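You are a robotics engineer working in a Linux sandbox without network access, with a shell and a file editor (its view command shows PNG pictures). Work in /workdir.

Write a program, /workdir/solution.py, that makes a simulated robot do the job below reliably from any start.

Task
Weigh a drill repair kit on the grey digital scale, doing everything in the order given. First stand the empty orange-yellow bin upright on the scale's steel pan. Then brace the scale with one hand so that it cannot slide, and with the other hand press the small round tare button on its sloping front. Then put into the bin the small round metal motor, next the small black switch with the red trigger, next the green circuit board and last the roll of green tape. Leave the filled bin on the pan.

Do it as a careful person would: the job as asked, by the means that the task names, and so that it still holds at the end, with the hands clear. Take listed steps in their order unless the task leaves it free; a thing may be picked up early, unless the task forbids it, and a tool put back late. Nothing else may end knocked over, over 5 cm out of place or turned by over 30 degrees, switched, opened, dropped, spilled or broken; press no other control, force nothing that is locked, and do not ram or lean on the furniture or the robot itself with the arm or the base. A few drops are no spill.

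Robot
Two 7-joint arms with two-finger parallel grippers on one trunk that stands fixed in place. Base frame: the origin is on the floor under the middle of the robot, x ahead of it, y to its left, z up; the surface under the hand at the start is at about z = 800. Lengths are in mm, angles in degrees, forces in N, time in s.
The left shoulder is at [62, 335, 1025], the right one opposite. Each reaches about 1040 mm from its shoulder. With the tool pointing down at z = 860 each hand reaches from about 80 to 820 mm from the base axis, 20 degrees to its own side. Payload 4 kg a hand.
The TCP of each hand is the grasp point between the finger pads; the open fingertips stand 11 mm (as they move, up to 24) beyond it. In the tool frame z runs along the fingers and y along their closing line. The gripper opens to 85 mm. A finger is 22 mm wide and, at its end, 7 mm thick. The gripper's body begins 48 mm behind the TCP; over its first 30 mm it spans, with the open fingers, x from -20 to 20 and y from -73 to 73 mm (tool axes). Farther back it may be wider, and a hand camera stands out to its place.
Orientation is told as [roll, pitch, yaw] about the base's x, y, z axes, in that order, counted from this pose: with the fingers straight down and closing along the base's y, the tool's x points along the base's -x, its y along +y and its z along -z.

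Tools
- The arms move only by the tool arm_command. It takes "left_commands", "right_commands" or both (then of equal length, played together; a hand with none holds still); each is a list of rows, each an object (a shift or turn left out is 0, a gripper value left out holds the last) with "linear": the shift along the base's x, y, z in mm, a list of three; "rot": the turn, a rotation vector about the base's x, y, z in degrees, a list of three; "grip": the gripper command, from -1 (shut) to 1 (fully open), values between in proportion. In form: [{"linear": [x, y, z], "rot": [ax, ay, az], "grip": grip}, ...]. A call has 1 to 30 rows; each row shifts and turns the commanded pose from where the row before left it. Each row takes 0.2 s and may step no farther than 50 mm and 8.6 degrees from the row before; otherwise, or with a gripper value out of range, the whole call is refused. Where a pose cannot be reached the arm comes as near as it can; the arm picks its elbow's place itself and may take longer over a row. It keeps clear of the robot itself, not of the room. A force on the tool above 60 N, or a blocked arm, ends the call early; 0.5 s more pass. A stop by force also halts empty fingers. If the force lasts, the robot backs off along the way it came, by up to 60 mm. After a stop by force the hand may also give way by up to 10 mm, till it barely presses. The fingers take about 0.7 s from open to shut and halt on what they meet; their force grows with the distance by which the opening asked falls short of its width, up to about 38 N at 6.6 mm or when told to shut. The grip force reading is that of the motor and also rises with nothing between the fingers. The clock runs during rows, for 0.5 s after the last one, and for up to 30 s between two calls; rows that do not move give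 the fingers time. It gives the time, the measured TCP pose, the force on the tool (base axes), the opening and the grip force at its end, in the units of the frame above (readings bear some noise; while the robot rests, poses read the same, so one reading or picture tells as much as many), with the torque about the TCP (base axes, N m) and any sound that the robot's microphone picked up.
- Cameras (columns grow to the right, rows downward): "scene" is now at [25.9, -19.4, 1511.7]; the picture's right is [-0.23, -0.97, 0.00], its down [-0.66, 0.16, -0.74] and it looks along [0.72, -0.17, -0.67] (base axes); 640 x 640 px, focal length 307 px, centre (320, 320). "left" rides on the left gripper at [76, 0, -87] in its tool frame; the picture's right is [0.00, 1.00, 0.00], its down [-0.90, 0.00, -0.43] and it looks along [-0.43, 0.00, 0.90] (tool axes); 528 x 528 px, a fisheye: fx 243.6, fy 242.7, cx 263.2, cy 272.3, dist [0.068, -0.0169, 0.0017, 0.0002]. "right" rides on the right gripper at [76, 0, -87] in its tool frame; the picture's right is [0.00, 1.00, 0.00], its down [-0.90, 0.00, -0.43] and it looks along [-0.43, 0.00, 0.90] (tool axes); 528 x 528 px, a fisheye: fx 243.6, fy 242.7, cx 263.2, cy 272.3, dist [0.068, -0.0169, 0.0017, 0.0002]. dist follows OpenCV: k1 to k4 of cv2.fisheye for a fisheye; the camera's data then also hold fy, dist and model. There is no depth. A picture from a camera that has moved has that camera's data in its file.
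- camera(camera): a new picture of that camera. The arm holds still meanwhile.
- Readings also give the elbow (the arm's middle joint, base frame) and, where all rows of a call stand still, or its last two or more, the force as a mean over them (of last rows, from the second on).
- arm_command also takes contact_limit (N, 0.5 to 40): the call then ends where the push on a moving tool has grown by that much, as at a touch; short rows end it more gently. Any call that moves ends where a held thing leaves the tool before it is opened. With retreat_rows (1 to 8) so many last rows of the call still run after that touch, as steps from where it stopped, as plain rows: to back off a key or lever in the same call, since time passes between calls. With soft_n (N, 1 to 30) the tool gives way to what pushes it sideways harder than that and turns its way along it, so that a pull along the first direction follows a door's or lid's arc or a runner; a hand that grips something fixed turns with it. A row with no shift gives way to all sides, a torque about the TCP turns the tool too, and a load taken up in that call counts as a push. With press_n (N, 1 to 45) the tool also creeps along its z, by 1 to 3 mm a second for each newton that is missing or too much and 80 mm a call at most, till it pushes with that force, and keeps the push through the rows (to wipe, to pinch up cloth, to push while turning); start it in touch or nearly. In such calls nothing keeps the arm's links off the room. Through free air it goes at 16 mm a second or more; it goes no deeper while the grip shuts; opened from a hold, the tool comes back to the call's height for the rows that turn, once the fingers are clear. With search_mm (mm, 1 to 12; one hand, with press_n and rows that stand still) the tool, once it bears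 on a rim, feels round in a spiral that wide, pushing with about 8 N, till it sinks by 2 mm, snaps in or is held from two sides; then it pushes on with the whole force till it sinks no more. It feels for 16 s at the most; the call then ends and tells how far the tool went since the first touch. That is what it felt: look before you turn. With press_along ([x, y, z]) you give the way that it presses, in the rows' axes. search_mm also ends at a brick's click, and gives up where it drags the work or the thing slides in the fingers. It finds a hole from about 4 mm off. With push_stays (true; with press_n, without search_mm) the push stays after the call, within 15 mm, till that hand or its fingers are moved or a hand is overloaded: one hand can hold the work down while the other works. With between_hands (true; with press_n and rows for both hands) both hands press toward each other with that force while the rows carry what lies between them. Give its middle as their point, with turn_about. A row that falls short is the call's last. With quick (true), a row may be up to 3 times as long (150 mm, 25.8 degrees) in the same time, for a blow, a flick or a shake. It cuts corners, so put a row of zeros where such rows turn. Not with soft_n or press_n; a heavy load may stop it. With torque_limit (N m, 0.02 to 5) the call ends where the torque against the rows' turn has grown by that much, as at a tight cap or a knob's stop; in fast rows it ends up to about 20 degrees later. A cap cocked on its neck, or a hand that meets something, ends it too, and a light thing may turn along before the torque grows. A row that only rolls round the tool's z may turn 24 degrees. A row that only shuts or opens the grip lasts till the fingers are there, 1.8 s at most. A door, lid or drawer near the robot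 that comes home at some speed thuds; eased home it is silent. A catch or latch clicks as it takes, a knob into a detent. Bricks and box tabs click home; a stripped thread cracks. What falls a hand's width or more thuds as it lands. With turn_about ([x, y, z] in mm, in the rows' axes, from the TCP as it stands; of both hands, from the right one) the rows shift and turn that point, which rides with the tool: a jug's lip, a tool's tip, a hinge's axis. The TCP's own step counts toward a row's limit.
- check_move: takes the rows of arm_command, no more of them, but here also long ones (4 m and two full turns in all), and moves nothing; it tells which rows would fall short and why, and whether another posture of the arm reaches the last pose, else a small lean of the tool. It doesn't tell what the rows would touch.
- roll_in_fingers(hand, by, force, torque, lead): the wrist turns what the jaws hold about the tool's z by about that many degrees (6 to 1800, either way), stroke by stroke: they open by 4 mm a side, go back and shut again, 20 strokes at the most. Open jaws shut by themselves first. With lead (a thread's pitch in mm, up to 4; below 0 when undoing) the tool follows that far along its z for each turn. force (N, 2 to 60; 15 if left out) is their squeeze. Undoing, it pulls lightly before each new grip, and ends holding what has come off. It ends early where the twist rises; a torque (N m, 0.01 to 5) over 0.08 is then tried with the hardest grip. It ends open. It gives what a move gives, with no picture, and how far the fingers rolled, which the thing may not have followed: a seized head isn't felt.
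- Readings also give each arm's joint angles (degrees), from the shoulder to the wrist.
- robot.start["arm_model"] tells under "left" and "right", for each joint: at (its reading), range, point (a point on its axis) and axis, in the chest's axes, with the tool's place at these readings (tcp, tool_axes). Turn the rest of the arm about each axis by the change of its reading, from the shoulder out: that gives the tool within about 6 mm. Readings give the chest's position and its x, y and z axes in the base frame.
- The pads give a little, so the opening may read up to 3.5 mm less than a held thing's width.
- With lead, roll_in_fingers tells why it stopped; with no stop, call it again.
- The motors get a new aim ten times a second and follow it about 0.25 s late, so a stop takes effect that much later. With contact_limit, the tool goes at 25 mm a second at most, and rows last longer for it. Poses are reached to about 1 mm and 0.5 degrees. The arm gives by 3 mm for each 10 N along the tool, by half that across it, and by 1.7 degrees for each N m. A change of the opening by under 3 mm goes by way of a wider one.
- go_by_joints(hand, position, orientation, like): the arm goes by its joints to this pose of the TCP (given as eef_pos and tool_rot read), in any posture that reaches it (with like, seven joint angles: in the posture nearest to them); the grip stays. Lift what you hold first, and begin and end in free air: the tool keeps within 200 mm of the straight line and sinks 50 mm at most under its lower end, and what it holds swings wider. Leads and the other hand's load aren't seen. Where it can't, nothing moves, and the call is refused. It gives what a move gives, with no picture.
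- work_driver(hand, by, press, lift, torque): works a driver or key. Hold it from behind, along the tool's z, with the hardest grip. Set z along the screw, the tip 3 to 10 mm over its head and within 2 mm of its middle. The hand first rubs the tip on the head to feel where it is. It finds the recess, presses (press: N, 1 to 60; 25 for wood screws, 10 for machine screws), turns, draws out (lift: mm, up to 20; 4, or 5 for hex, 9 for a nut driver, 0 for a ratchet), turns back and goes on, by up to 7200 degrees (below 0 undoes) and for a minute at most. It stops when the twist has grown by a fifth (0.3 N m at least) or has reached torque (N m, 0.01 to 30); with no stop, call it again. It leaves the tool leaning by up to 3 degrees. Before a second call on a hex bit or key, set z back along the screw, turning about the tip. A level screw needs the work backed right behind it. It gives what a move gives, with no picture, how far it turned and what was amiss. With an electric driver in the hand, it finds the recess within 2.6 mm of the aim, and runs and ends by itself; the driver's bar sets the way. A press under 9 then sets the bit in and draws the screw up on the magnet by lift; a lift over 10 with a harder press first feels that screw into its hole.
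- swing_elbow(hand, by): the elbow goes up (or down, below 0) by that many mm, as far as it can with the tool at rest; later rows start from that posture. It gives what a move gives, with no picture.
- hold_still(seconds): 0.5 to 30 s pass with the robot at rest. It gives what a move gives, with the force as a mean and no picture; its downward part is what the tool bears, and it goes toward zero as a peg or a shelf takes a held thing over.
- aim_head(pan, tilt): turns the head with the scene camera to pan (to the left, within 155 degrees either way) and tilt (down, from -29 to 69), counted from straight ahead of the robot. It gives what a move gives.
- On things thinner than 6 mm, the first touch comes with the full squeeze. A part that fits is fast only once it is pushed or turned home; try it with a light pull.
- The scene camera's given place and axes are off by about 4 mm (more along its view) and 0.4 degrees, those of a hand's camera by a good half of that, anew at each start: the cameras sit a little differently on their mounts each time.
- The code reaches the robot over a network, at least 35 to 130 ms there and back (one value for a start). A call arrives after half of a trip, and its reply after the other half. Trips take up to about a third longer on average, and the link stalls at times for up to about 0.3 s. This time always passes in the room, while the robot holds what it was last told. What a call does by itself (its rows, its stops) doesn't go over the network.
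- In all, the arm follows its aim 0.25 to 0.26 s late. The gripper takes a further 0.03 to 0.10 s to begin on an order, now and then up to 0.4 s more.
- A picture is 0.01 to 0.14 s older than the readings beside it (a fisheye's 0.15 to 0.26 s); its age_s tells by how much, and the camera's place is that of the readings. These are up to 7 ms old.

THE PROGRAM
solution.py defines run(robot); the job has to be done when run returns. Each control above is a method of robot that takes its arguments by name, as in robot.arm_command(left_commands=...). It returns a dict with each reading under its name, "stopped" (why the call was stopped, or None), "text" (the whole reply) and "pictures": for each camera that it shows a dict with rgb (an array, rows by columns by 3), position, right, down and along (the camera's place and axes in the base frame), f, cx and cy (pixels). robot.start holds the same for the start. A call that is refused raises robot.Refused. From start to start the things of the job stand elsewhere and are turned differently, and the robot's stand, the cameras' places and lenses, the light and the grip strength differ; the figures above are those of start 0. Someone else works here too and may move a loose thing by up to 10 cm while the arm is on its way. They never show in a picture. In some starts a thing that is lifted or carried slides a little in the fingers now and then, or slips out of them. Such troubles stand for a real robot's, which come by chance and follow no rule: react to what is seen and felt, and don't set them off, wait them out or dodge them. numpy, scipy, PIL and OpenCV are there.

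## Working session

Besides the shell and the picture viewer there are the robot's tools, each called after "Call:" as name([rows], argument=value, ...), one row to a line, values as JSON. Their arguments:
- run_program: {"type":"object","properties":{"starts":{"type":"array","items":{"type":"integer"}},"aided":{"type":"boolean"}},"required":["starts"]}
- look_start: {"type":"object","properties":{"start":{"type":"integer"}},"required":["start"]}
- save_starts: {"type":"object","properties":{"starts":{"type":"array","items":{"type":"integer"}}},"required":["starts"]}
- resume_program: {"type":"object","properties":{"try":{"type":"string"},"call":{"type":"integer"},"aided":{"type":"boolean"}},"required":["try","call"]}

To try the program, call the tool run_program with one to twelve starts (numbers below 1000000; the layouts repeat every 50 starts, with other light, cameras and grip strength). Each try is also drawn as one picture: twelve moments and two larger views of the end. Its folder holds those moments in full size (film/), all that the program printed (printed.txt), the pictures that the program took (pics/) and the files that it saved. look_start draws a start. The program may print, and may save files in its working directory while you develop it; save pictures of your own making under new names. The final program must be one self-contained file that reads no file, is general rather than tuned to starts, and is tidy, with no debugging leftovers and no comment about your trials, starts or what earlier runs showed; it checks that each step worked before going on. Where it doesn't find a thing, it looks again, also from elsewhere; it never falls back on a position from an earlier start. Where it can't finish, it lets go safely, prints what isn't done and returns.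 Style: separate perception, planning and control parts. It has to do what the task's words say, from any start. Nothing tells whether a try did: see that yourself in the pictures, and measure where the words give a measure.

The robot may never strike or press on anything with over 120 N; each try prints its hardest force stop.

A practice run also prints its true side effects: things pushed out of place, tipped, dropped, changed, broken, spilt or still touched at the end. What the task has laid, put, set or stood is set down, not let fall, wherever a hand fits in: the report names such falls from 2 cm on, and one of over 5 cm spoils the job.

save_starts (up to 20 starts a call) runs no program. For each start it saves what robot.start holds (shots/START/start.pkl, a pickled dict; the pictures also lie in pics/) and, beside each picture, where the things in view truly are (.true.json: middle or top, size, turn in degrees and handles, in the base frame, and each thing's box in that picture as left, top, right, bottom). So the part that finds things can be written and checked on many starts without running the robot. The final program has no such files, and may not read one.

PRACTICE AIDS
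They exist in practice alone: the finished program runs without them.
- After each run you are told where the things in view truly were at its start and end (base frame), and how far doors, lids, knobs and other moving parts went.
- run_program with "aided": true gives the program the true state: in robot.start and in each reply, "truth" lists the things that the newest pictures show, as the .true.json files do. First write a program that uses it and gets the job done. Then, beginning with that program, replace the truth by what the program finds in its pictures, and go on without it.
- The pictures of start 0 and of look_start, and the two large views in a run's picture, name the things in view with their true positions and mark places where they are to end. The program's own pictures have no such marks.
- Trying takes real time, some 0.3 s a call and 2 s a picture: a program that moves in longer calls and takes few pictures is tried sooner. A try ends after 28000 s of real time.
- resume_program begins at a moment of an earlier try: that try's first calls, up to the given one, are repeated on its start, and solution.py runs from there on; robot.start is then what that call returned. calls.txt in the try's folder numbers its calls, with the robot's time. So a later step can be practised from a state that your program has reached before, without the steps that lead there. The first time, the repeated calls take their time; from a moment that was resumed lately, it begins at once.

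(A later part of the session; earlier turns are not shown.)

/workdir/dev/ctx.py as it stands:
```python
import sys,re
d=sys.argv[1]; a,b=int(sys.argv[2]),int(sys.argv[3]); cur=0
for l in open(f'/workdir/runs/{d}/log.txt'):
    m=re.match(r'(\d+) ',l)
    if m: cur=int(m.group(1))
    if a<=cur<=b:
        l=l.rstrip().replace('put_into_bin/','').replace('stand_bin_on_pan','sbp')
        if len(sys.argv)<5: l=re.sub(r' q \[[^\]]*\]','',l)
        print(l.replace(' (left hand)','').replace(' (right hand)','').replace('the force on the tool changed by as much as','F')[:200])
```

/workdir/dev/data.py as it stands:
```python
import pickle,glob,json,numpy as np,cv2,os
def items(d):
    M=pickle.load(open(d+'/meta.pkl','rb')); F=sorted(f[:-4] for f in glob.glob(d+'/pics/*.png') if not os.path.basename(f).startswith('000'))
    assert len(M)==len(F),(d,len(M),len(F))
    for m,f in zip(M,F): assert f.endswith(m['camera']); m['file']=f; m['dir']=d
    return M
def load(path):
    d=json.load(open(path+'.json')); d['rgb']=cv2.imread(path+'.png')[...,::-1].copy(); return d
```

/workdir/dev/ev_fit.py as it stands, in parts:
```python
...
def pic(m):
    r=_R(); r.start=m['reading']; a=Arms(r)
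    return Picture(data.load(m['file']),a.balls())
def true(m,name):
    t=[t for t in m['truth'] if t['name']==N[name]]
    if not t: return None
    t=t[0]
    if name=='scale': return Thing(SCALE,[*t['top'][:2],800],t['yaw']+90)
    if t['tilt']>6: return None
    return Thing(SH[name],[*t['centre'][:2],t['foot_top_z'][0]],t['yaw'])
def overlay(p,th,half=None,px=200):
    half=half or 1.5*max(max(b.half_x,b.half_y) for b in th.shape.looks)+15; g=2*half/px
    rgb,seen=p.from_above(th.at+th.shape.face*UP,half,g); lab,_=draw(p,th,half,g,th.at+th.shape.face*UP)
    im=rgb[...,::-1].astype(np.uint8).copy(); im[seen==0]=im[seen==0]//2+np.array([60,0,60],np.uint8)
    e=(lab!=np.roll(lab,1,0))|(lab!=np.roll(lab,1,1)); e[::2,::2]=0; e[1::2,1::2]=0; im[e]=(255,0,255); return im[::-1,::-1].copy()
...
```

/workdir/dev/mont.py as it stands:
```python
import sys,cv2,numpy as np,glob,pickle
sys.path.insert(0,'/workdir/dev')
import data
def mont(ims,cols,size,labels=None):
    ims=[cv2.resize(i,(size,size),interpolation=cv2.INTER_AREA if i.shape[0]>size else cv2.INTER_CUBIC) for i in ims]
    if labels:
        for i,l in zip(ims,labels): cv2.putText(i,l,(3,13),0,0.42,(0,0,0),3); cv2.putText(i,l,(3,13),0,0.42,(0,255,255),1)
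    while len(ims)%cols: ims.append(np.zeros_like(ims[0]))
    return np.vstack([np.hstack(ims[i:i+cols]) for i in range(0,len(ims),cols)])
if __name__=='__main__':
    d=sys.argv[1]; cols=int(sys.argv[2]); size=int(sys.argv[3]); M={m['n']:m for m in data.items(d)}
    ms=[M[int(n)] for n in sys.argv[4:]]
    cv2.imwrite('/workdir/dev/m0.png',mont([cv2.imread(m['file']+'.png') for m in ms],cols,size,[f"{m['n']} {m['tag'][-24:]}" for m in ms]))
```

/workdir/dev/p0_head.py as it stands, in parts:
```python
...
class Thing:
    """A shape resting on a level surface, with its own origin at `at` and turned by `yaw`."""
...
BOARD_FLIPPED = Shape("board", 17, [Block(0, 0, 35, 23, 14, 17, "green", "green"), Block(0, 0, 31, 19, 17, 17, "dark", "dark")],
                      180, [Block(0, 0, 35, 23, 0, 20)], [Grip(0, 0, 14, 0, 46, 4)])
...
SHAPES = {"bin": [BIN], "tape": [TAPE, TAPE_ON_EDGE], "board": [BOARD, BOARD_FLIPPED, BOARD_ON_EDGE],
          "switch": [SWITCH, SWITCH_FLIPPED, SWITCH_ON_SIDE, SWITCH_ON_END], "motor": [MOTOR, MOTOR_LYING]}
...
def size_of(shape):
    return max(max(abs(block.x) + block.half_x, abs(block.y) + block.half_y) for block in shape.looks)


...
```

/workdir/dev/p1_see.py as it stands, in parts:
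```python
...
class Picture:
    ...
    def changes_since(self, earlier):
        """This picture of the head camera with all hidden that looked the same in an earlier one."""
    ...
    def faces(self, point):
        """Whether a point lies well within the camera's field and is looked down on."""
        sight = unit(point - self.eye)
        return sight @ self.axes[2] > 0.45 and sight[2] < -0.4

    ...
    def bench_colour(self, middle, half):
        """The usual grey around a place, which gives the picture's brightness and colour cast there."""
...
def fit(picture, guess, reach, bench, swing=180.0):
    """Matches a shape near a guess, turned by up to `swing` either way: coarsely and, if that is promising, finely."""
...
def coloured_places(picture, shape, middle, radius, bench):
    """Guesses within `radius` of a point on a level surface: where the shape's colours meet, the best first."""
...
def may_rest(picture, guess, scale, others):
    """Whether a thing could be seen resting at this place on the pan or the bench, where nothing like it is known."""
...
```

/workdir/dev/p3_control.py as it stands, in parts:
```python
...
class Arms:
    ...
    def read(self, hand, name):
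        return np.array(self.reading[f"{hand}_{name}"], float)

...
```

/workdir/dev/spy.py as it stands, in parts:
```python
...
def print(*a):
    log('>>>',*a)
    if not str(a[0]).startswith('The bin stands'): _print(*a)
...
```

```bash
cd /workdir; grep -E "^(105|107|111|112|113|114) " runs/012_start11/log.txt; grep -l "out of reach" runs/*/log.txt; grep -h "out of reach" runs/0{08,09,11}*/log.txt | cut -c1-330 | head -20
```

```text
105 put_into_bin/carry_to_bin/pick/follow R t 249.0 [775.6, -172.0, 917.2] [0, 55, -87] F [0.3, -0.7, 0.7] op 66.2 q [-8, 84, -16, 2, -39, 100, 92]  right hand out of reach, approached as far as the arm can: row 1 (row 1: joint 4 at its end (1 is at the shoulder); short by 4.0 mm and 1.0 degrees)
107 put_into_bin/carry_to_bin/pick/follow R t 252.5 [776.0, -166.5, 914.8] [1, 55, -87] F [-0.2, 0.0, -0.8] op 66.2 q [-8, 83, -16, 5, -39, 98, 94]  right hand out of reach, approached as far as the arm can: row 2 (row 2: joint 4 at its end (1 is at the shoulder); short by 8.0 mm and 1.0 degrees)
111 put_into_bin/carry_to_bin/lay_in_bin/hover/_dropping_go/go/follow R t 264.7 [780.9, -160.1, 891.1] [1, 55, -87] F [0.6, -0.2, -1.2] op 41.9 q [-6, 86, 20, 2, -75, 99, 94]  right hand out of reach, approached as far as the arm can: row 2 (row 2: joint 4 at its end (1 is at the shoulder); short by 9.0 mm and 0.0 degrees)
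112 put_into_bin/carry_to_bin/lay_in_bin/hover/_dropping_go/go/follow R t 266.7 [812.6, -104.1, 917.1] [2, 44, -99] F [-1.7, -1.3, -1.5] op 41.9 q [6, 70, 24, 25, -66, 82, 89] stopped in row 8 (right hand): the arm was blocked; the commanded pose is now the measured heard: click
113 clear_hands/hover/_dropping_go/go/follow R t 268.5 [803.5, -118.6, 966.2] [0, 48, -96] F [1.1, -0.2, 0.3] op 41.9 q [-1, 77, 22, 2, -69, 94, 79]  right hand out of reach, approached as far as the arm can: row 4 (row 4: joint 4 at its end (1 is at the shoulder); short by 7.0 mm and 3.0 degrees)
114 clear_hands/hover/_dropping_go/go/follow R t 269.8 [796.3, -134.0, 948.7] [0, 50, -93] F [-0.3, 1.5, -1.2] op 41.9 q [-3, 79, 22, 2, -72, 96, 83]  right hand out of reach, approached as far as the arm can: row 2 (row 2: joint 4 at its end (1 is at the shoulder); short by 12.0 mm and 2.0 degrees)
runs/008_start7/log.txt
runs/010_start17/log.txt
runs/010_start22/log.txt
runs/010_start27/log.txt
runs/010_start37/log.txt
runs/012_start11/log.txt
runs/012_start34/log.txt
runs/012_start7/log.txt
92 put_into_bin/pick/travel/go/follow L t 175.4 [363.6, -281.8, 915.2] [0, 10, 178] F [0.3, 0.3, 0.1] op 64.0 q [59, 58, -30, 41, 35, 82, -77]  left hand out of reach, approached as far as the arm can: row 22 (row 22: the arm would meet the other arm; short by 21.0 mm and 0.0 degrees)
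93 put_into_bin/pick/travel/go/follow L t 176.2 [363.7, -281.8, 915.4] [0, 10, 178] F [0.4, 0.2, 0.7] op 64.0 q [59, 58, -30, 41, 35, 82, -77]  left hand out of reach, approached as far as the arm can: row 1 (row 1: the arm would meet the other arm; short by 10.0 mm and 0.0 degrees)
95 put_into_bin/pick/follow L t 177.2 [363.7, -281.8, 915.4] [0, 10, 178] F [0.5, 0.2, -0.5] op 64.0 q [59, 58, -30, 41, 35, 82, -77]  left hand out of reach, approached as far as the arm can: row 1 (row 1: the arm would meet the other arm; short by 18.0 mm and 0.0 degrees)
97 put_into_bin/pick/reach_down/follow L t 178.2 [363.7, -281.8, 915.4] [0, 10, 178] F [0.4, 0.1, -0.3] op 64.0 q [59, 58, -30, 41, 35, 82, -77]  left hand out of reach, approached as far as the arm can: row 1 (row 1: the arm would meet the other arm; short by 20.0 mm and 0.0 degrees)
```

```bash
cd /workdir; grep -H "out of reach" runs/01{0,2}*/log.txt | grep -v start11 | sed -E 's/ F \[[^]]*\]//; s/(left|right) hand out of reach, approached as far as the arm can: row [0-9]+//; s/runs\///; s/log.txt//; s/put_into_bin\///' | cut -c1-270 | head -30
```

```text
010_start17/:54 drop R t 102.3 [499.6, 214.4, 1016.6] [0, 7, -166] op 85.4 q [53, 65, -11, 2, 15, 107, -38]   (row 4: joint 4 at its end (1 is at the shoulder); short by 16.0 mm and 0.0 degrees) heard: thud
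010_start22/:62 drop/travel/go/follow L t 119.7 [588.4, -181.0, 996.3] [0, 10, 150] op 85.3 q [45, 67, -6, 2, 9, 101, -14]   (row 3: joint 4 at its end (1 is at the shoulder); short by 10.0 mm and 0.0 degrees)
010_start22/:63 drop/travel/go/follow L t 120.7 [586.8, -180.3, 1002.0] [0, 10, 150] op 85.3 q [45, 67, -6, 1, 9, 102, -14]   (row 1: joint 4 at its end (1 is at the shoulder); short by 8.0 mm and 0.0 degrees)
010_start22/:64 clear_hands/shift L t 121.8 [586.7, -179.3, 1010.8] [0, 11, 150] op 85.3 q [45, 66, -6, 2, 9, 101, -14]   (row 1: joint 4 at its end (1 is at the shoulder); short by 10.0 mm and 0.0 degrees)
010_start22/:93 drop R t 169.2 [514.8, 196.1, 944.7] [0, -1, -155] op 85.2 q [49, 71, -6, 2, 5, 107, -24]   (row 3: joint 4 at its end (1 is at the shoulder); short by 9.0 mm and 0.0 degrees) heard: thud
010_start27/:35 drop L t 73.4 [740.4, 108.2, 997.9] [0, 8, -171] op 84.6 q [19, 67, -13, 2, 16, 104, -28]   (row 4: joint 4 at its end (1 is at the shoulder); short by 21.0 mm and 0.0 degrees) heard: thud
010_start37/:82 drop L t 144.6 [678.2, -67.5, 947.2] [0, 10, -165] op 85.1 q [36, 71, 8, 2, 0, 100, -49]   (row 2: joint 4 at its end (1 is at the shoulder); short by 10.0 mm and 0.0 degrees) heard: click
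012_start34/:192 clear_hands/shift R t 418.6 [743.3, 19.6, 1054.3] [0, 20, -160] op 85.1 q [28, 64, -14, 2, 17, 94, -7]   (row 3: joint 4 at its end (1 is at the shoulder); short by 6.0 mm and 0.0 degrees)
012_start7/:119 carry_to_bin/pick/feel_toward L t 265.3 [320.8, -306.2, 840.9] [0, 34, 179] op 63.7 q [78, 59, -8, 58, 46, 65, -103]   (row 24: the arm would meet the other arm; short by 4.0 mm and 0.0 degrees)
```

```bash
cd /workdir; python3 dev/ctx.py 012_start7 104 175 | cut -c1-175
```

```text
104 carry_to_bin/pick/travel/set_opening L t 234.2 [330.1, 369.6, 1199.3] [0, 15, 165] F [-0.1, 0.1, 0.8] op 64.1
105 carry_to_bin/pick/travel/_dropping_go/go/follow L t 239.6 [329.4, -304.9, 921.7] [0, 34, 177] F [-0.3, 0.1, -0.7] op 64.1
106 carry_to_bin/pick/aim PIC left
      note board 0 [ 358. -310.  800.] -3 s0.62 err [-1.2  0.8] -1 t0
107 carry_to_bin/pick/follow L t 241.5 [325.4, -308.7, 856.3] [0, 34, 178] F [-0.6, 1.0, 0.5] op 64.1
108 carry_to_bin/pick/aim PIC left
      note board 0 [ 360. -310.  800.] -1 s0.59 err [0.5 0.8] 1 t0
109 carry_to_bin/pick/feel_toward L t 244.1 [327.1, -309.7, 832.7] [0, 34, 178] F [0.8, -0.1, 0.1] op 64.1
110 carry_to_bin/pick/set_opening L t 245.8 [327.1, -309.7, 833.0] [0, 34, 178] F [-0.4, -1.3, 0.1] op 40.0
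111 carry_to_bin/lift/shift L t 247.9 [327.4, -309.7, 869.2] [0, 34, 178] F [0.3, 0.3, -0.1] op 0.0 stopped in row 3: the held thing left the tool; the commanded pose is now t
112 carry_to_bin/lift/check_load/set_opening L t 249.3 [327.4, -309.7, 869.2] [0, 34, 178] F [-0.4, 0.4, -0.3] op 63.7
SETBACK the board has slipped out of the fingers
113 clear_hands/shift L t 250.9 [326.7, -309.7, 959.6] [0, 34, 178] F [0.5, 0.1, -0.2] op 63.7
114 locate/views PIC left  board:[352, -308, 809] y-2.0 t0
      note board 0 [ 352. -306.  800.] -3 s0.63 err [0.5 2.2] -1 t0
115 carry_to_bin/pick/travel/_dropping_go/go/follow L t 258.1 [320.4, -304.1, 920.3] [0, 34, 177] F [-0.2, -0.2, 0.1] op 63.7
116 carry_to_bin/pick/aim PIC left
      note board 0 [ 352. -307.  800.] -1 s0.60 err [0.5 1.4] 1 t0
117 carry_to_bin/pick/follow L t 259.5 [319.3, -306.1, 920.7] [0, 34, 179] F [0.3, 0.7, -0.1] op 63.7
118 carry_to_bin/pick/aim PIC left
      note board 0 [ 352. -307.  800.] -3 s0.61 err [0.5 1.4] -1 t0
119 carry_to_bin/pick/feel_toward L t 265.3 [320.8, -306.2, 840.9] [0, 34, 179] F [0.2, -1.2, 0.0] op 63.7  left hand out of reach, approached as far as the arm can: row 24 (r
SETBACK the fingers have missed the board
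120 clear_hands/shift L t 266.9 [319.5, -306.5, 930.9] [0, 34, 179] F [0.1, -0.1, -1.2] op 63.7
121 locate/views PIC left
      note board 0 [ 352. -306.  800.] -3 s0.60 err [0.5 2.1] -1 t0
122 carry_to_bin/move_on_bench/pick/travel/park/_dropping_go/go/follow L t 276.2 [330.4, 370.2, 1200.8] [0, 15, 165] F [0.2, -0.6, -0.5] op 63.7
123 carry_to_bin/move_on_bench/pick/travel/set_opening R t 277.6 [330.0, -370.1, 1200.2] [0, 15, -165] F [-0.1, 0.9, 0.8] op 64.3
124 carry_to_bin/move_on_bench/pick/travel/_dropping_go/go/follow R t 280.3 [332.0, -304.5, 919.3] [0, 0, 177] F [0.4, 0.5, 0.0] op 64.3
125 carry_to_bin/move_on_bench/pick/aim PIC right
      note board 0 [ 352. -309.  800.] -1 s0.62 err [-0.3 -1.3] 1 t0
126 carry_to_bin/move_on_bench/pick/follow R t 281.7 [332.4, -309.3, 918.3] [0, 0, 179] F [-0.7, -0.6, 0.2] op 64.3
127 carry_to_bin/move_on_bench/pick/aim PIC right
      note board 0 [ 352. -308.  800.] -3 s0.63 err [-0.3 -0.5] -1 t0
128 carry_to_bin/move_on_bench/pick/feel_toward R t 287.9 [332.2, -306.9, 829.6] [0, 0, 179] F [-0.2, -0.8, 0.7] op 64.3
129 carry_to_bin/move_on_bench/pick/set_opening R t 289.7 [332.2, -306.9, 829.8] [0, 0, 179] F [-0.3, -0.6, -0.1] op 40.2
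130 carry_to_bin/move_on_bench/lift/shift R t 290.9 [331.9, -306.5, 865.3] [0, 0, 179] F [0.5, -0.7, -0.4] op 40.2
131 carry_to_bin/move_on_bench/hover/_dropping_go/go/follow R t 294.3 [387.8, -2.5, 917.3] [0, 0, 118] F [0.5, 0.6, -0.6] op 40.2
132 carry_to_bin/move_on_bench/_setdown/set_down/spy/feel_toward R t 300.6 [388.1, -2.6, 830.1] [0, 0, 118] F [-1.2, 0.0, 0.9] op 40.2 stopped in row 28: F was asked; the
      SET board True [ 0.1 -0.6  1.5]
133 carry_to_bin/move_on_bench/_setdown/set_down/release/set_opening R t 301.6 [388.1, -2.6, 830.0] [0, 0, 118] F [0.0, -0.8, -0.1] op 50.6
134 carry_to_bin/move_on_bench/_setdown/set_down/release/shift R t 303.2 [388.7, -2.6, 919.1] [0, 0, 118] F [-0.2, -0.9, -1.0] op 50.6
      note board 0 [397. -20. 800.] -63 s0.00 err [ 45.2 288.2] -61 t0
135 carry_to_bin/move_on_bench PIC right  board:[398, -20, 809] y-62.0 t0
      note board 0 [398. -20. 800.] -63 s0.63 err [0.  0.2] -1 t0
136 carry_to_bin/pick/travel/park/_dropping_go/go/follow R t 311.1 [328.7, -370.3, 1200.5] [0, 15, -165] F [-0.6, -0.2, 0.6] op 50.6
137 carry_to_bin/pick/travel/_dropping_go/go/follow L t 314.7 [391.6, -7.3, 919.6] [0, -20, 117] F [0.1, 0.0, -0.1] op 63.7
138 carry_to_bin/pick/aim PIC left
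      note board 0 [398. -20. 800.] -63 s0.61 err [0.  0.2] -1 t0
139 carry_to_bin/pick/follow L t 316.1 [392.1, -8.9, 921.9] [0, -20, 118] F [-0.4, 0.7, 0.4] op 63.7
140 carry_to_bin/pick/aim PIC left
      note board 0 [398. -19. 800.] -63 s0.61 err [0. 1.] -1 t0
141 carry_to_bin/pick/feel_toward L t 322.4 [392.8, -5.7, 830.8] [0, -20, 118] F [1.1, -0.4, -0.5] op 63.7
142 carry_to_bin/pick/set_opening L t 324.1 [392.9, -6.2, 831.2] [0, -20, 118] F [0.5, 0.5, 0.1] op 40.0
143 carry_to_bin/lift/shift L t 325.3 [392.2, -5.7, 866.4] [0, -20, 118] F [0.7, 0.1, -0.8] op 40.0
144 carry_to_bin/lay_in_bin/hover/_dropping_go/go/follow/cut L t 329.6 [519.2, -36.6, 987.7] [0, -20, -134] F [-0.3, -0.2, -0.6] op 59.9
145 carry_to_bin/lay_in_bin/hover/_dropping_go/go/follow/cut/wait R t 331.2 [329.2, -369.8, 1200.5] [0, 15, -165] F [0.1, -0.7, 0.6] op 50.6
146 carry_to_bin/lay_in_bin/hover/_dropping_go/go/follow/cut/set_opening L t 332.6 [518.8, -36.8, 987.7] [0, -20, -134] F [0.6, 0.7, 0.2] op 0.2
147 carry_to_bin/lay_in_bin/hover/_dropping_go/go/follow/cut/wait R t 334.2 [329.2, -369.8, 1200.5] [0, 15, -165] F [-0.1, 0.5, 0.0] op 50.6
148 carry_to_bin/lay_in_bin/hover/_dropping_go/go/follow/cut PIC left  board:[458, -117, 812] y-158.0 t175
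>>>   drop board 0.61 hand [-183 -112  188] -> [-244 -193   12] t 175
149 carry_to_bin/lay_in_bin/hover/_dropping_go/go/check_load/set_opening L t 335.8 [518.8, -36.8, 987.7] [0, -20, -134] F [-0.3, 0.5, -0.4] op 64.1
SETBACK the board has slipped out of the fingers
150 clear_hands/shift L t 337.5 [519.2, -38.7, 1077.6] [0, -20, -134] F [-0.8, -1.0, -1.6] op 64.1
151 locate/views PIC left
152 locate/views/park/_dropping_go/go/follow L t 341.9 [329.7, 370.1, 1200.6] [0, 15, 165] F [0.6, 0.9, -0.2] op 64.1
153 locate/views PIC scene
154 locate/views PIC left
155 locate/views PIC right
156 locate/views/aim_head R t 348.6 [329.2, -369.9, 1200.4] [0, 15, -165] F [-0.4, 0.6, 0.1] op 50.6
157 locate/views PIC scene
158 locate/views/aim_head R t 352.2 [329.2, -369.9, 1200.4] [0, 15, -165] F [1.0, 0.2, -1.4] op 50.6
159 locate/views PIC scene
160 locate/views/travel/set_opening L t 355.3 [330.1, 370.1, 1200.5] [0, 15, 165] F [-0.7, 0.8, -0.8] op 85.1
161 locate/views/travel/_dropping_go/go/follow L t 357.4 [480.1, 320.4, 1060.7] [0, 20, 180] F [0.7, 0.7, 0.9] op 85.1
162 locate/views PIC left
163 locate/views/travel/park/_dropping_go/go/follow L t 360.6 [329.0, 369.8, 1200.3] [0, 15, 165] F [-0.4, -0.5, 1.4] op 85.1
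164 locate/views/travel/set_opening R t 361.9 [329.2, -369.9, 1200.4] [0, 15, -165] F [-0.1, -0.1, 0.0] op 85.1
165 locate/views/travel/_dropping_go/go/follow R t 363.9 [480.9, -299.6, 1060.1] [0, 20, -180] F [0.5, 0.9, -0.7] op 85.1
166 locate/views PIC right
167 locate/views/travel/park/_dropping_go/go/follow R t 366.3 [330.8, -369.8, 1200.0] [0, 15, -165] F [-0.5, 0.3, 0.3] op 85.1
168 locate/views/travel/_dropping_go/go/follow L t 369.7 [520.1, 39.4, 1059.8] [0, 20, 180] F [-0.1, 0.4, 0.2] op 85.1
169 locate/views PIC left
SETBACK the board cannot be found
170 locate/views PIC left
171 locate/views/park/_dropping_go/go/follow L t 377.0 [330.7, 371.4, 1200.0] [0, 15, 165] F [0.6, 0.2, 0.3] op 85.1
172 locate/views/aim_head R t 378.5 [330.8, -369.8, 1200.0] [0, 15, -165] F [0.6, 0.5, 0.4] op 85.1
173 locate/views PIC scene
174 locate/views PIC left
175 locate/views PIC right
```

```bash
cd /workdir; cat dev/ev_fit.py dev/tumbled.py dev/ev_tumb.py; python3 dev/mont.py runs/012_start7 2 528 166 169 153 151
```

```text
import sys,glob,time; sys.path.insert(0,'/workdir/dev')
import data
from mont import mont
for f in ['p0_head.py','p1_see.py','p2_plan.py','p3_control.py']: exec(open('/workdir/dev/'+f).read())
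N={'motor':'drill motor','switch':'trigger switch','board':'controller board','tape':'insulating tape','bin':'parts bin','scale':'counting scale pan'}
SH={'motor':MOTOR,'switch':SWITCH,'board':BOARD,'tape':TAPE,'bin':BIN,'scale':SCALE}
class _R: pass
def pic(m):
    r=_R(); r.start=m['reading']; a=Arms(r)
    return Picture(data.load(m['file']),a.balls())
def true(m,name):
    t=[t for t in m['truth'] if t['name']==N[name]]
    if not t: return None
    t=t[0]
    if name=='scale': return Thing(SCALE,[*t['top'][:2],800],t['yaw']+90)
    if t['tilt']>6: return None
    return Thing(SH[name],[*t['centre'][:2],t['foot_top_z'][0]],t['yaw'])
def overlay(p,th,half=None,px=200):
    half=half or 1.5*max(max(b.half_x,b.half_y) for b in th.shape.looks)+15; g=2*half/px
    rgb,seen=p.from_above(th.at+th.shape.face*UP,half,g); lab,_=draw(p,th,half,g,th.at+th.shape.face*UP)
    im=rgb[...,::-1].astype(np.uint8).copy(); im[seen==0]=im[seen==0]//2+np.array([60,0,60],np.uint8)
    e=(lab!=np.roll(lab,1,0))|(lab!=np.roll(lab,1,1)); e[::2,::2]=0; e[1::2,1::2]=0; im[e]=(255,0,255); return im[::-1,::-1].copy()
def err(a,b):
    per=a.shape.period or 0
    return a.at[:2]-b.at[:2], (0 if not per else (a.yaw-b.yaw+per/2)%per-per/2)
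if __name__=='__main__':
    rng=np.random.default_rng(0); ims=[]; labs=[]
    for d in sys.argv[1:]:
        M=data.items(d)
        P=[m for m in M if m['tag']=='put_into_bin/pick']
        cases=[(M[0],n) for n in SH]+[([m for m in M if m['tag']=='stand_bin_on_pan/check_scale'][0],'scale'),([m for m in M if m['tag']=='stand_bin_on_pan/pick'][0],'bin')]
        for n in PARTS: cases+=[(m,n) for m in P if true(m,n) and np.linalg.norm(true(m,n).at[:2]-m['reading'][m['camera']+'_eef_pos'][:2])<25][:1]
        for m,n in cases:
            p=pic(m); t=true(m,n)
            if t is None: continue
            t0=time.time(); g=Thing(t.shape,t.at+[*rng.uniform(-12,12,2),0],t.yaw+rng.uniform(-10,10))
            f=fit(p,g,20,p.bench_colour(t.at,200),20 if n=='scale' else None); e,a=err(f,t)
            print(d[-8:],m['camera'],n,np.round(e,1),round(a,1),round(f.score,2),getattr(f,'terms',''),round(time.time()-t0,2))
            ims.append(overlay(p,f)); labs.append(f'{n} {f.score:.2f}')
    cv2.imwrite('/workdir/dev/m0.png',mont(ims,6,250,labs))
import sys; args=sys.argv[1:]
exec(open('/workdir/dev/ev_fit.py').read().split("if __name__")[0])
def cases(pattern='/workdir/runs/010*'):
    out=[]
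    for d in sorted(glob.glob(pattern)):
        M=data.items(d); S=[i for i,m in enumerate(M) if m['camera']=='scene' and m['tag']=='drop']
        for i in S:
            if i+2>=len(M) or M[i+1]['tag']!='drop': continue
            tcp=np.array(M[i+1]['reading'][M[i+1]['camera']+'_eef_pos'])
            c=[(np.linalg.norm(np.array(t['centre'][:2])-tcp[:2]),n,t) for n in PARTS for t in M[i+1]['truth'] if t['name']==N[n]]
            _,n,t=min(c,key=lambda x:x[0])
            out.append((d,n,t,M[i-1],M[i],M[i+1],M[i+2],M))
    return out
if __name__=='__main__':
    ims=[];labs=[]
    for d,n,t,a,s,h,h2,M in cases():
        if t['tilt']<10 or (n=='tape' and t['tilt']>170): continue
        at=np.array([*t['centre'][:2],815.])
        for m in (h,h2,s):
            rgb,seen=pic(m).from_above(at,70.,0.7); ims.append(rgb[::-1,::-1,::-1].astype(np.uint8).copy()); labs.append(f"{d[-2:]} {n} t{t['tilt']} y{t['yaw']}")
    cv2.imwrite('/workdir/dev/m0.png',mont(ims,9,200,labs))
import sys
exec(open('/workdir/dev/tumbled.py').read().split("if __name__=='__main__':\n    ims")[0])
ims=[];labs=[]
for d,n,t,a,s,h,h2,M in cases(*args):
    tumb=not(t['tilt']<10 or (n=='tape' and t['tilt']>170))
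    at=np.array([*t['centre'][:2],800.]); line=''
    for m in (h,h2,s):
        p=pic(m); b=p.bench_colour(at,200); t0=time.time()
        F=[fit(p,Thing(sh,at,0),20,b) for sh in SHAPES[n]]
        f=max(F,key=lambda f:f.score)
        line+=' | '+' '.join(f'{x.score:.2f}' for x in F)+f' e{np.round((f.at-at)[:2])}'
        if tumb and m is h: line+=str(f.terms)
        if tumb: ims.append(overlay(p,f,60)); labs.append(f'{d[-2:]} {n}{F.index(f)} {f.score:.2f}')
    print(d[-2:],n,int(t['tilt']),line)
cv2.imwrite('/workdir/dev/m0.png',mont(ims,9,200,labs))
```

View /workdir/dev/m0.png

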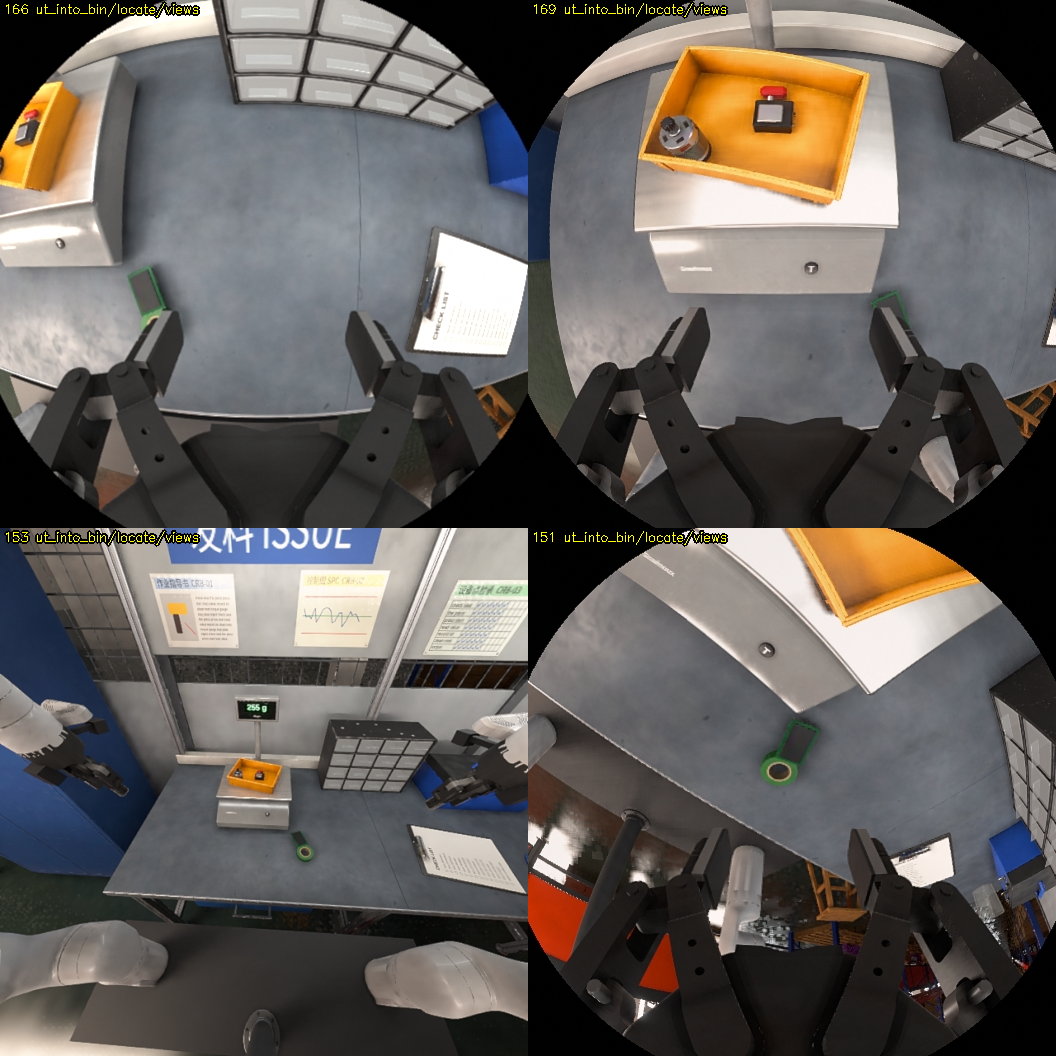

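```bash
cd /workdir; export OMP_NUM_THREADS=1 OPENBLAS_NUM_THREADS=1; cat > dev/t.py <<'E'
import sys
exec(open('/workdir/dev/ev_fit.py').read().split("if __name__")[0])
M={m['n']:m for m in data.items('/workdir/runs/012_start7')}
ims=[];labs=[]
for n in [151,153,154,155,157,159,166,169,170]+[k for k in M if k>205][:9]:
    m=M[n]; p=pic(m); at=np.array([458.,-117,800]); b=p.bench_colour(at,200)
    if not p.faces(at): continue
    F=[fit(p,Thing(sh,at,0),20,b) for sh in SHAPES['board']]
    G=coloured_places(p,BOARD_FLIPPED,np.array([560.,50,800]),680,b)
    print(n,m['camera'],m['tag'][-14:],[round(f.score,2) for f in F],np.round(F[1].at-at),round(F[1].yaw),[np.round((g.at-at)[:2]).astype(int).tolist() for g in G[:4]])
    ims.append(overlay(p,F[1],70)); labs.append(f'{n} {F[1].score:.2f}')
cv2.imwrite('/workdir/dev/m0.png',mont(ims,6,200,labs))
E
python3 dev/t.py
```

```text
151 left n/locate/views [0.31, 0.58, 0.46] [-2.  2.  0.] 22 [[-48, 8], [21, 17]]
153 scene n/locate/views [0.31, 0.61, 0.38] [5. 5. 0.] 22 [[-78, -7], [-21, -4], [-273, 626], [-270, 359]]
154 left n/locate/views [0.22, 0.52, 0.4] [2. 2. 0.] 28 [[-60, 11], [-33, 740], [-51, -40], [-237, 146]]
155 right n/locate/views [0.25, 0.55, 0.42] [1. 4. 0.] 19 [[-60, -37], [-255, -349], [27, -1], [-348, 509]]
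157 scene n/locate/views [0.28, 0.6, 0.4] [0. 3. 0.] 24 [[-81, -4], [-24, -1], [-276, 371], [-267, 629]]
159 scene n/locate/views [0.31, 0.62, 0.37] [8. 2. 0.] 22 [[-75, -10], [-18, -4], [-234, 680], [-267, 614]]
166 right n/locate/views [0.28, 0.6, 0.48] [-0.  4.  0.] 20 [[-36, -1], [21, -4], [-240, -337]]
169 left n/locate/views [0.34, 0.53, 0.48] [1. 4. 0.] 22 [[30, 5], [90, 704], [-159, 782]]
170 left n/locate/views [0.33, 0.51, 0.47] [1. 4. 0.] 24 [[30, 8], [87, 698]]
206 left n/locate/views [0.34, 0.53, 0.48] [1. 4. 0.] 22 [[30, 5], [84, 689], [-162, 785]]
209 scene n/locate/views [0.31, 0.6, 0.39] [5. 5. 0.] 22 [[-78, -7], [-21, -1], [-273, 620], [-270, 359]]
210 left n/locate/views [0.22, 0.51, 0.41] [2. 4. 0.] 28 [[-60, 11], [-33, 743], [-57, -40], [-360, 593]]
211 right n/locate/views [0.25, 0.55, 0.41] [1. 4. 0.] 19 [[-63, -37], [-261, -355], [27, -1], [-348, 509]]
213 scene n/locate/views [0.3, 0.61, 0.4] [0. 3. 0.] 24 [[-81, -4], [-24, -4], [-267, 662], [-237, 710]]
215 scene n/locate/views [0.3, 0.61, 0.36] [8. 2. 0.] 21 [[-75, -10], [-15, -7], [-237, 677], [-264, 572]]
```

View /workdir/dev/m0.png

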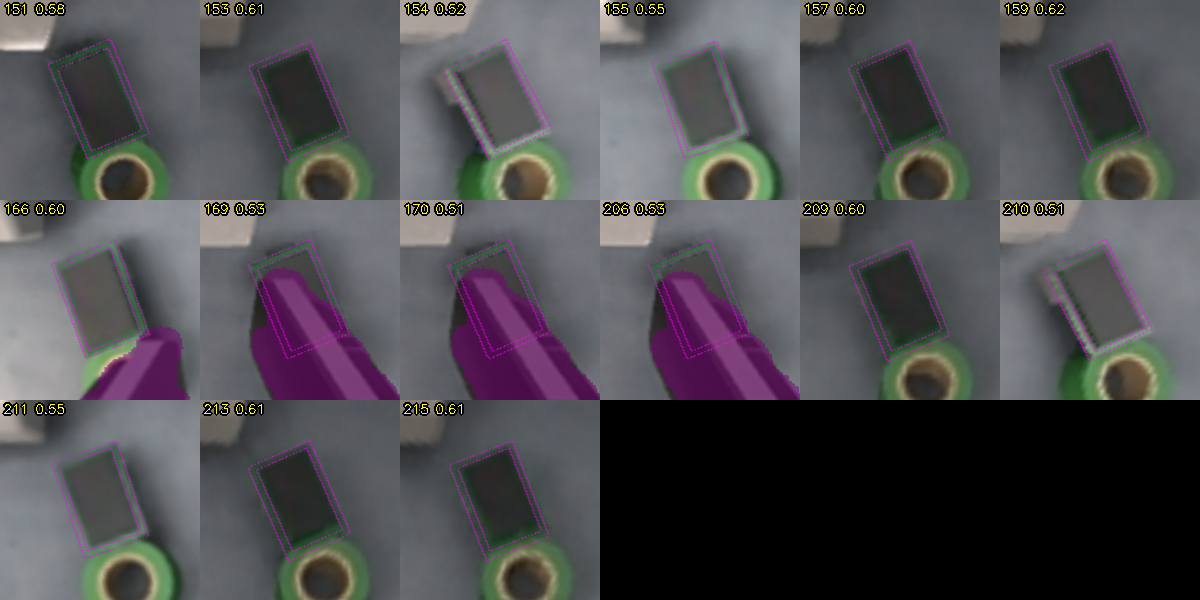

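```bash
cd /workdir; export OMP_NUM_THREADS=1 OPENBLAS_NUM_THREADS=1; grep -E "note (tape|board)" runs/012_start7/log.txt | tail -5;  grep -o "tape:\[[^]]*\]" runs/012_start7/log.txt; python3 dev/ctx.py 012_start7 206 236 | cut -c1-150; cat > dev/t.py <<'E'
import sys
exec(open('/workdir/dev/ev_fit.py').read().split("if __name__")[0])
L=data.items('/workdir/runs/012_start7'); M={m['n']:m for m in L}
p=pic(M[153]).changes_since(pic(L[0])); at=np.array([458.,-117,800]); b=p.bench_colour(np.array([560.,50,800]),680)
sc=true(L[0],'scale'); tape=true(L[0],'tape'); print(tape.at-at)
for sh in SHAPES['board']:
    for g in coloured_places(p,sh,np.array([560.,50,800]),680,b)[:5]:
        f=fit(p,g,0.8*size_of(sh)+8,b)
        print(SHAPES['board'].index(sh),np.round(g.at-at),may_rest(p,g,sc,[tape]),np.round(f.at-at),round(f.score,2),may_rest(p,f,sc,[tape]))
im=p.rgb[...,::-1].copy(); im[p.clear==0]//=3; cv2.imwrite('/workdir/dev/m0.png',cv2.resize(im[200:460,180:440],None,fx=2,fy=2))
E
python3 dev/t.py
```

```text
      note board 0 [398. -20. 800.] -63 s0.61 err [0.  0.2] -1 t0
      note board 0 [398. -19. 800.] -63 s0.61 err [0. 1.] -1 t0
      note board 2 [172. 526. 800.] 110 s0.39 err [-286.5  643. ] -92 t175
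      note board 1 [244. 619. 800.] -90 s0.33 err [-213.9  736.4] 68 t175
      note board 2 [172. 528. 800.] 110 s0.38 err [-286.5  645.5] -92 t175
tape:[400, -135, 809]
206 locate/views PIC left
207 locate/views/park/_dropping_go/go/follow L t 454.8 [330.2, 369.9, 1200.9] [0, 15, 165] F [-0.3, -0.7, 0.0] op 85.1
208 locate/views/aim_head R t 456.2 [329.7, -370.5, 1199.7] [0, 15, -165] F [-0.4, 0.4, -0.4] op 85.1
209 locate/views PIC scene
210 locate/views PIC left
211 locate/views PIC right
212 locate/views/aim_head R t 464.3 [329.7, -370.5, 1199.7] [0, 15, -165] F [-0.3, 0.8, -1.7] op 85.1
213 locate/views PIC scene
214 locate/views/aim_head R t 470.7 [329.7, -370.5, 1199.7] [0, 15, -165] F [-0.1, -0.6, 0.1] op 85.1
215 locate/views PIC scene
      note board 2 [172. 526. 800.] 110 s0.39 err [-286.5  643. ] -92 t175
216 carry_to_bin/pick/travel/set_opening L t 479.0 [330.3, 369.8, 1200.9] [0, 15, 165] F [-0.1, 0.4, -0.2] op 42.2
217 carry_to_bin/pick/travel/_dropping_go/go/follow L t 482.2 [170.4, 527.6, 930.0] [0, 10, 110] F [-0.4, -0.1, -0.8] op 42.2
218 carry_to_bin/pick/aim PIC left
      note board 1 [244. 619. 800.] -90 s0.33 err [-213.9  736.4] 68 t175
219 carry_to_bin/pick/aim/wait R t 486.9 [330.1, -370.3, 1199.7] [0, 15, -165] F [0.5, -1.0, -0.6] op 85.1
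220 carry_to_bin/pick/aim PIC left
SETBACK the board is no longer where it was
221 clear_hands/shift L t 490.2 [171.3, 527.6, 1020.1] [0, 10, 110] F [-1.0, -0.6, -0.6] op 42.2
222 locate/views PIC left
223 locate/views/park/_dropping_go/go/follow L t 494.4 [329.5, 370.6, 1199.5] [0, 15, 165] F [-0.1, 1.0, 0.2] op 42.2
224 locate/views/park/go_by_joints L t 497.4 [330.0, 370.2, 1199.8] [0, 15, 165] F [-1.1, -0.5, -0.3] op 42.2
225 locate/views/aim_head R t 498.8 [330.1, -370.4, 1199.7] [0, 15, -165] F [-0.5, -0.4, -0.2] op 85.1
226 locate/views PIC scene
227 locate/views PIC left
228 locate/views PIC right
229 locate/views/aim_head R t 505.3 [330.1, -370.4, 1199.7] [0, 15, -165] F [0.4, 0.2, -1.3] op 85.1
230 locate/views PIC scene
231 locate/views/aim_head R t 510.4 [330.1, -370.4, 1199.7] [0, 15, -165] F [-0.2, 0.2, -0.4] op 85.1
232 locate/views PIC scene
      note board 2 [172. 528. 800.] 110 s0.38 err [-286.5  645.5] -92 t175
233 carry_to_bin/pick/travel/_dropping_go/go/follow L t 519.8 [170.7, 530.5, 930.5] [0, 10, 110] F [0.0, 0.9, 0.9] op 42.2
234 carry_to_bin/pick/aim PIC left
SETBACK the board is no longer where it was
235 clear_hands/shift L t 524.1 [170.5, 529.9, 1019.6] [0, 10, 110] F [-0.6, -0.6, -0.5] op 42.2
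236 park/_dropping_go/go/follow L t 526.6 [330.5, 370.3, 1200.5] [0, 15, 165] F [-0.1, 0.4, 0.1] op 42.2
[-58. -18.   0.]
0 [-30. -13.   0.] False [-68. -16.   0.] 0.38 False
1 [-24.  -4.   0.] False [4. 4. 0.] 0.6 True
1 [-291.  626.    0.] False [-288.  611.    0.] 0.33 True
1 [-309.  707.    0.] False [-304.  700.    0.] 0.35 False
1 [-264.  332.    0.] False [-279.  300.    0.] 0.31 False
1 [-294. -307.    0.] True [-296. -330.    0.] 0.29 True
2 [-30.  -1.   0.] False [-60. -18.   0.] 0.41 False
2 [-294.  620.    0.] False [-324.  591.    0.] 0.36 False
2 [-309.  698.    0.] False [-312.  698.    0.] 0.41 False
2 [-267.  326.    0.] False [-270.  315.    0.] 0.39 False
2 [-294. -301.    0.] False [-319. -262.    0.] 0.3 False
```

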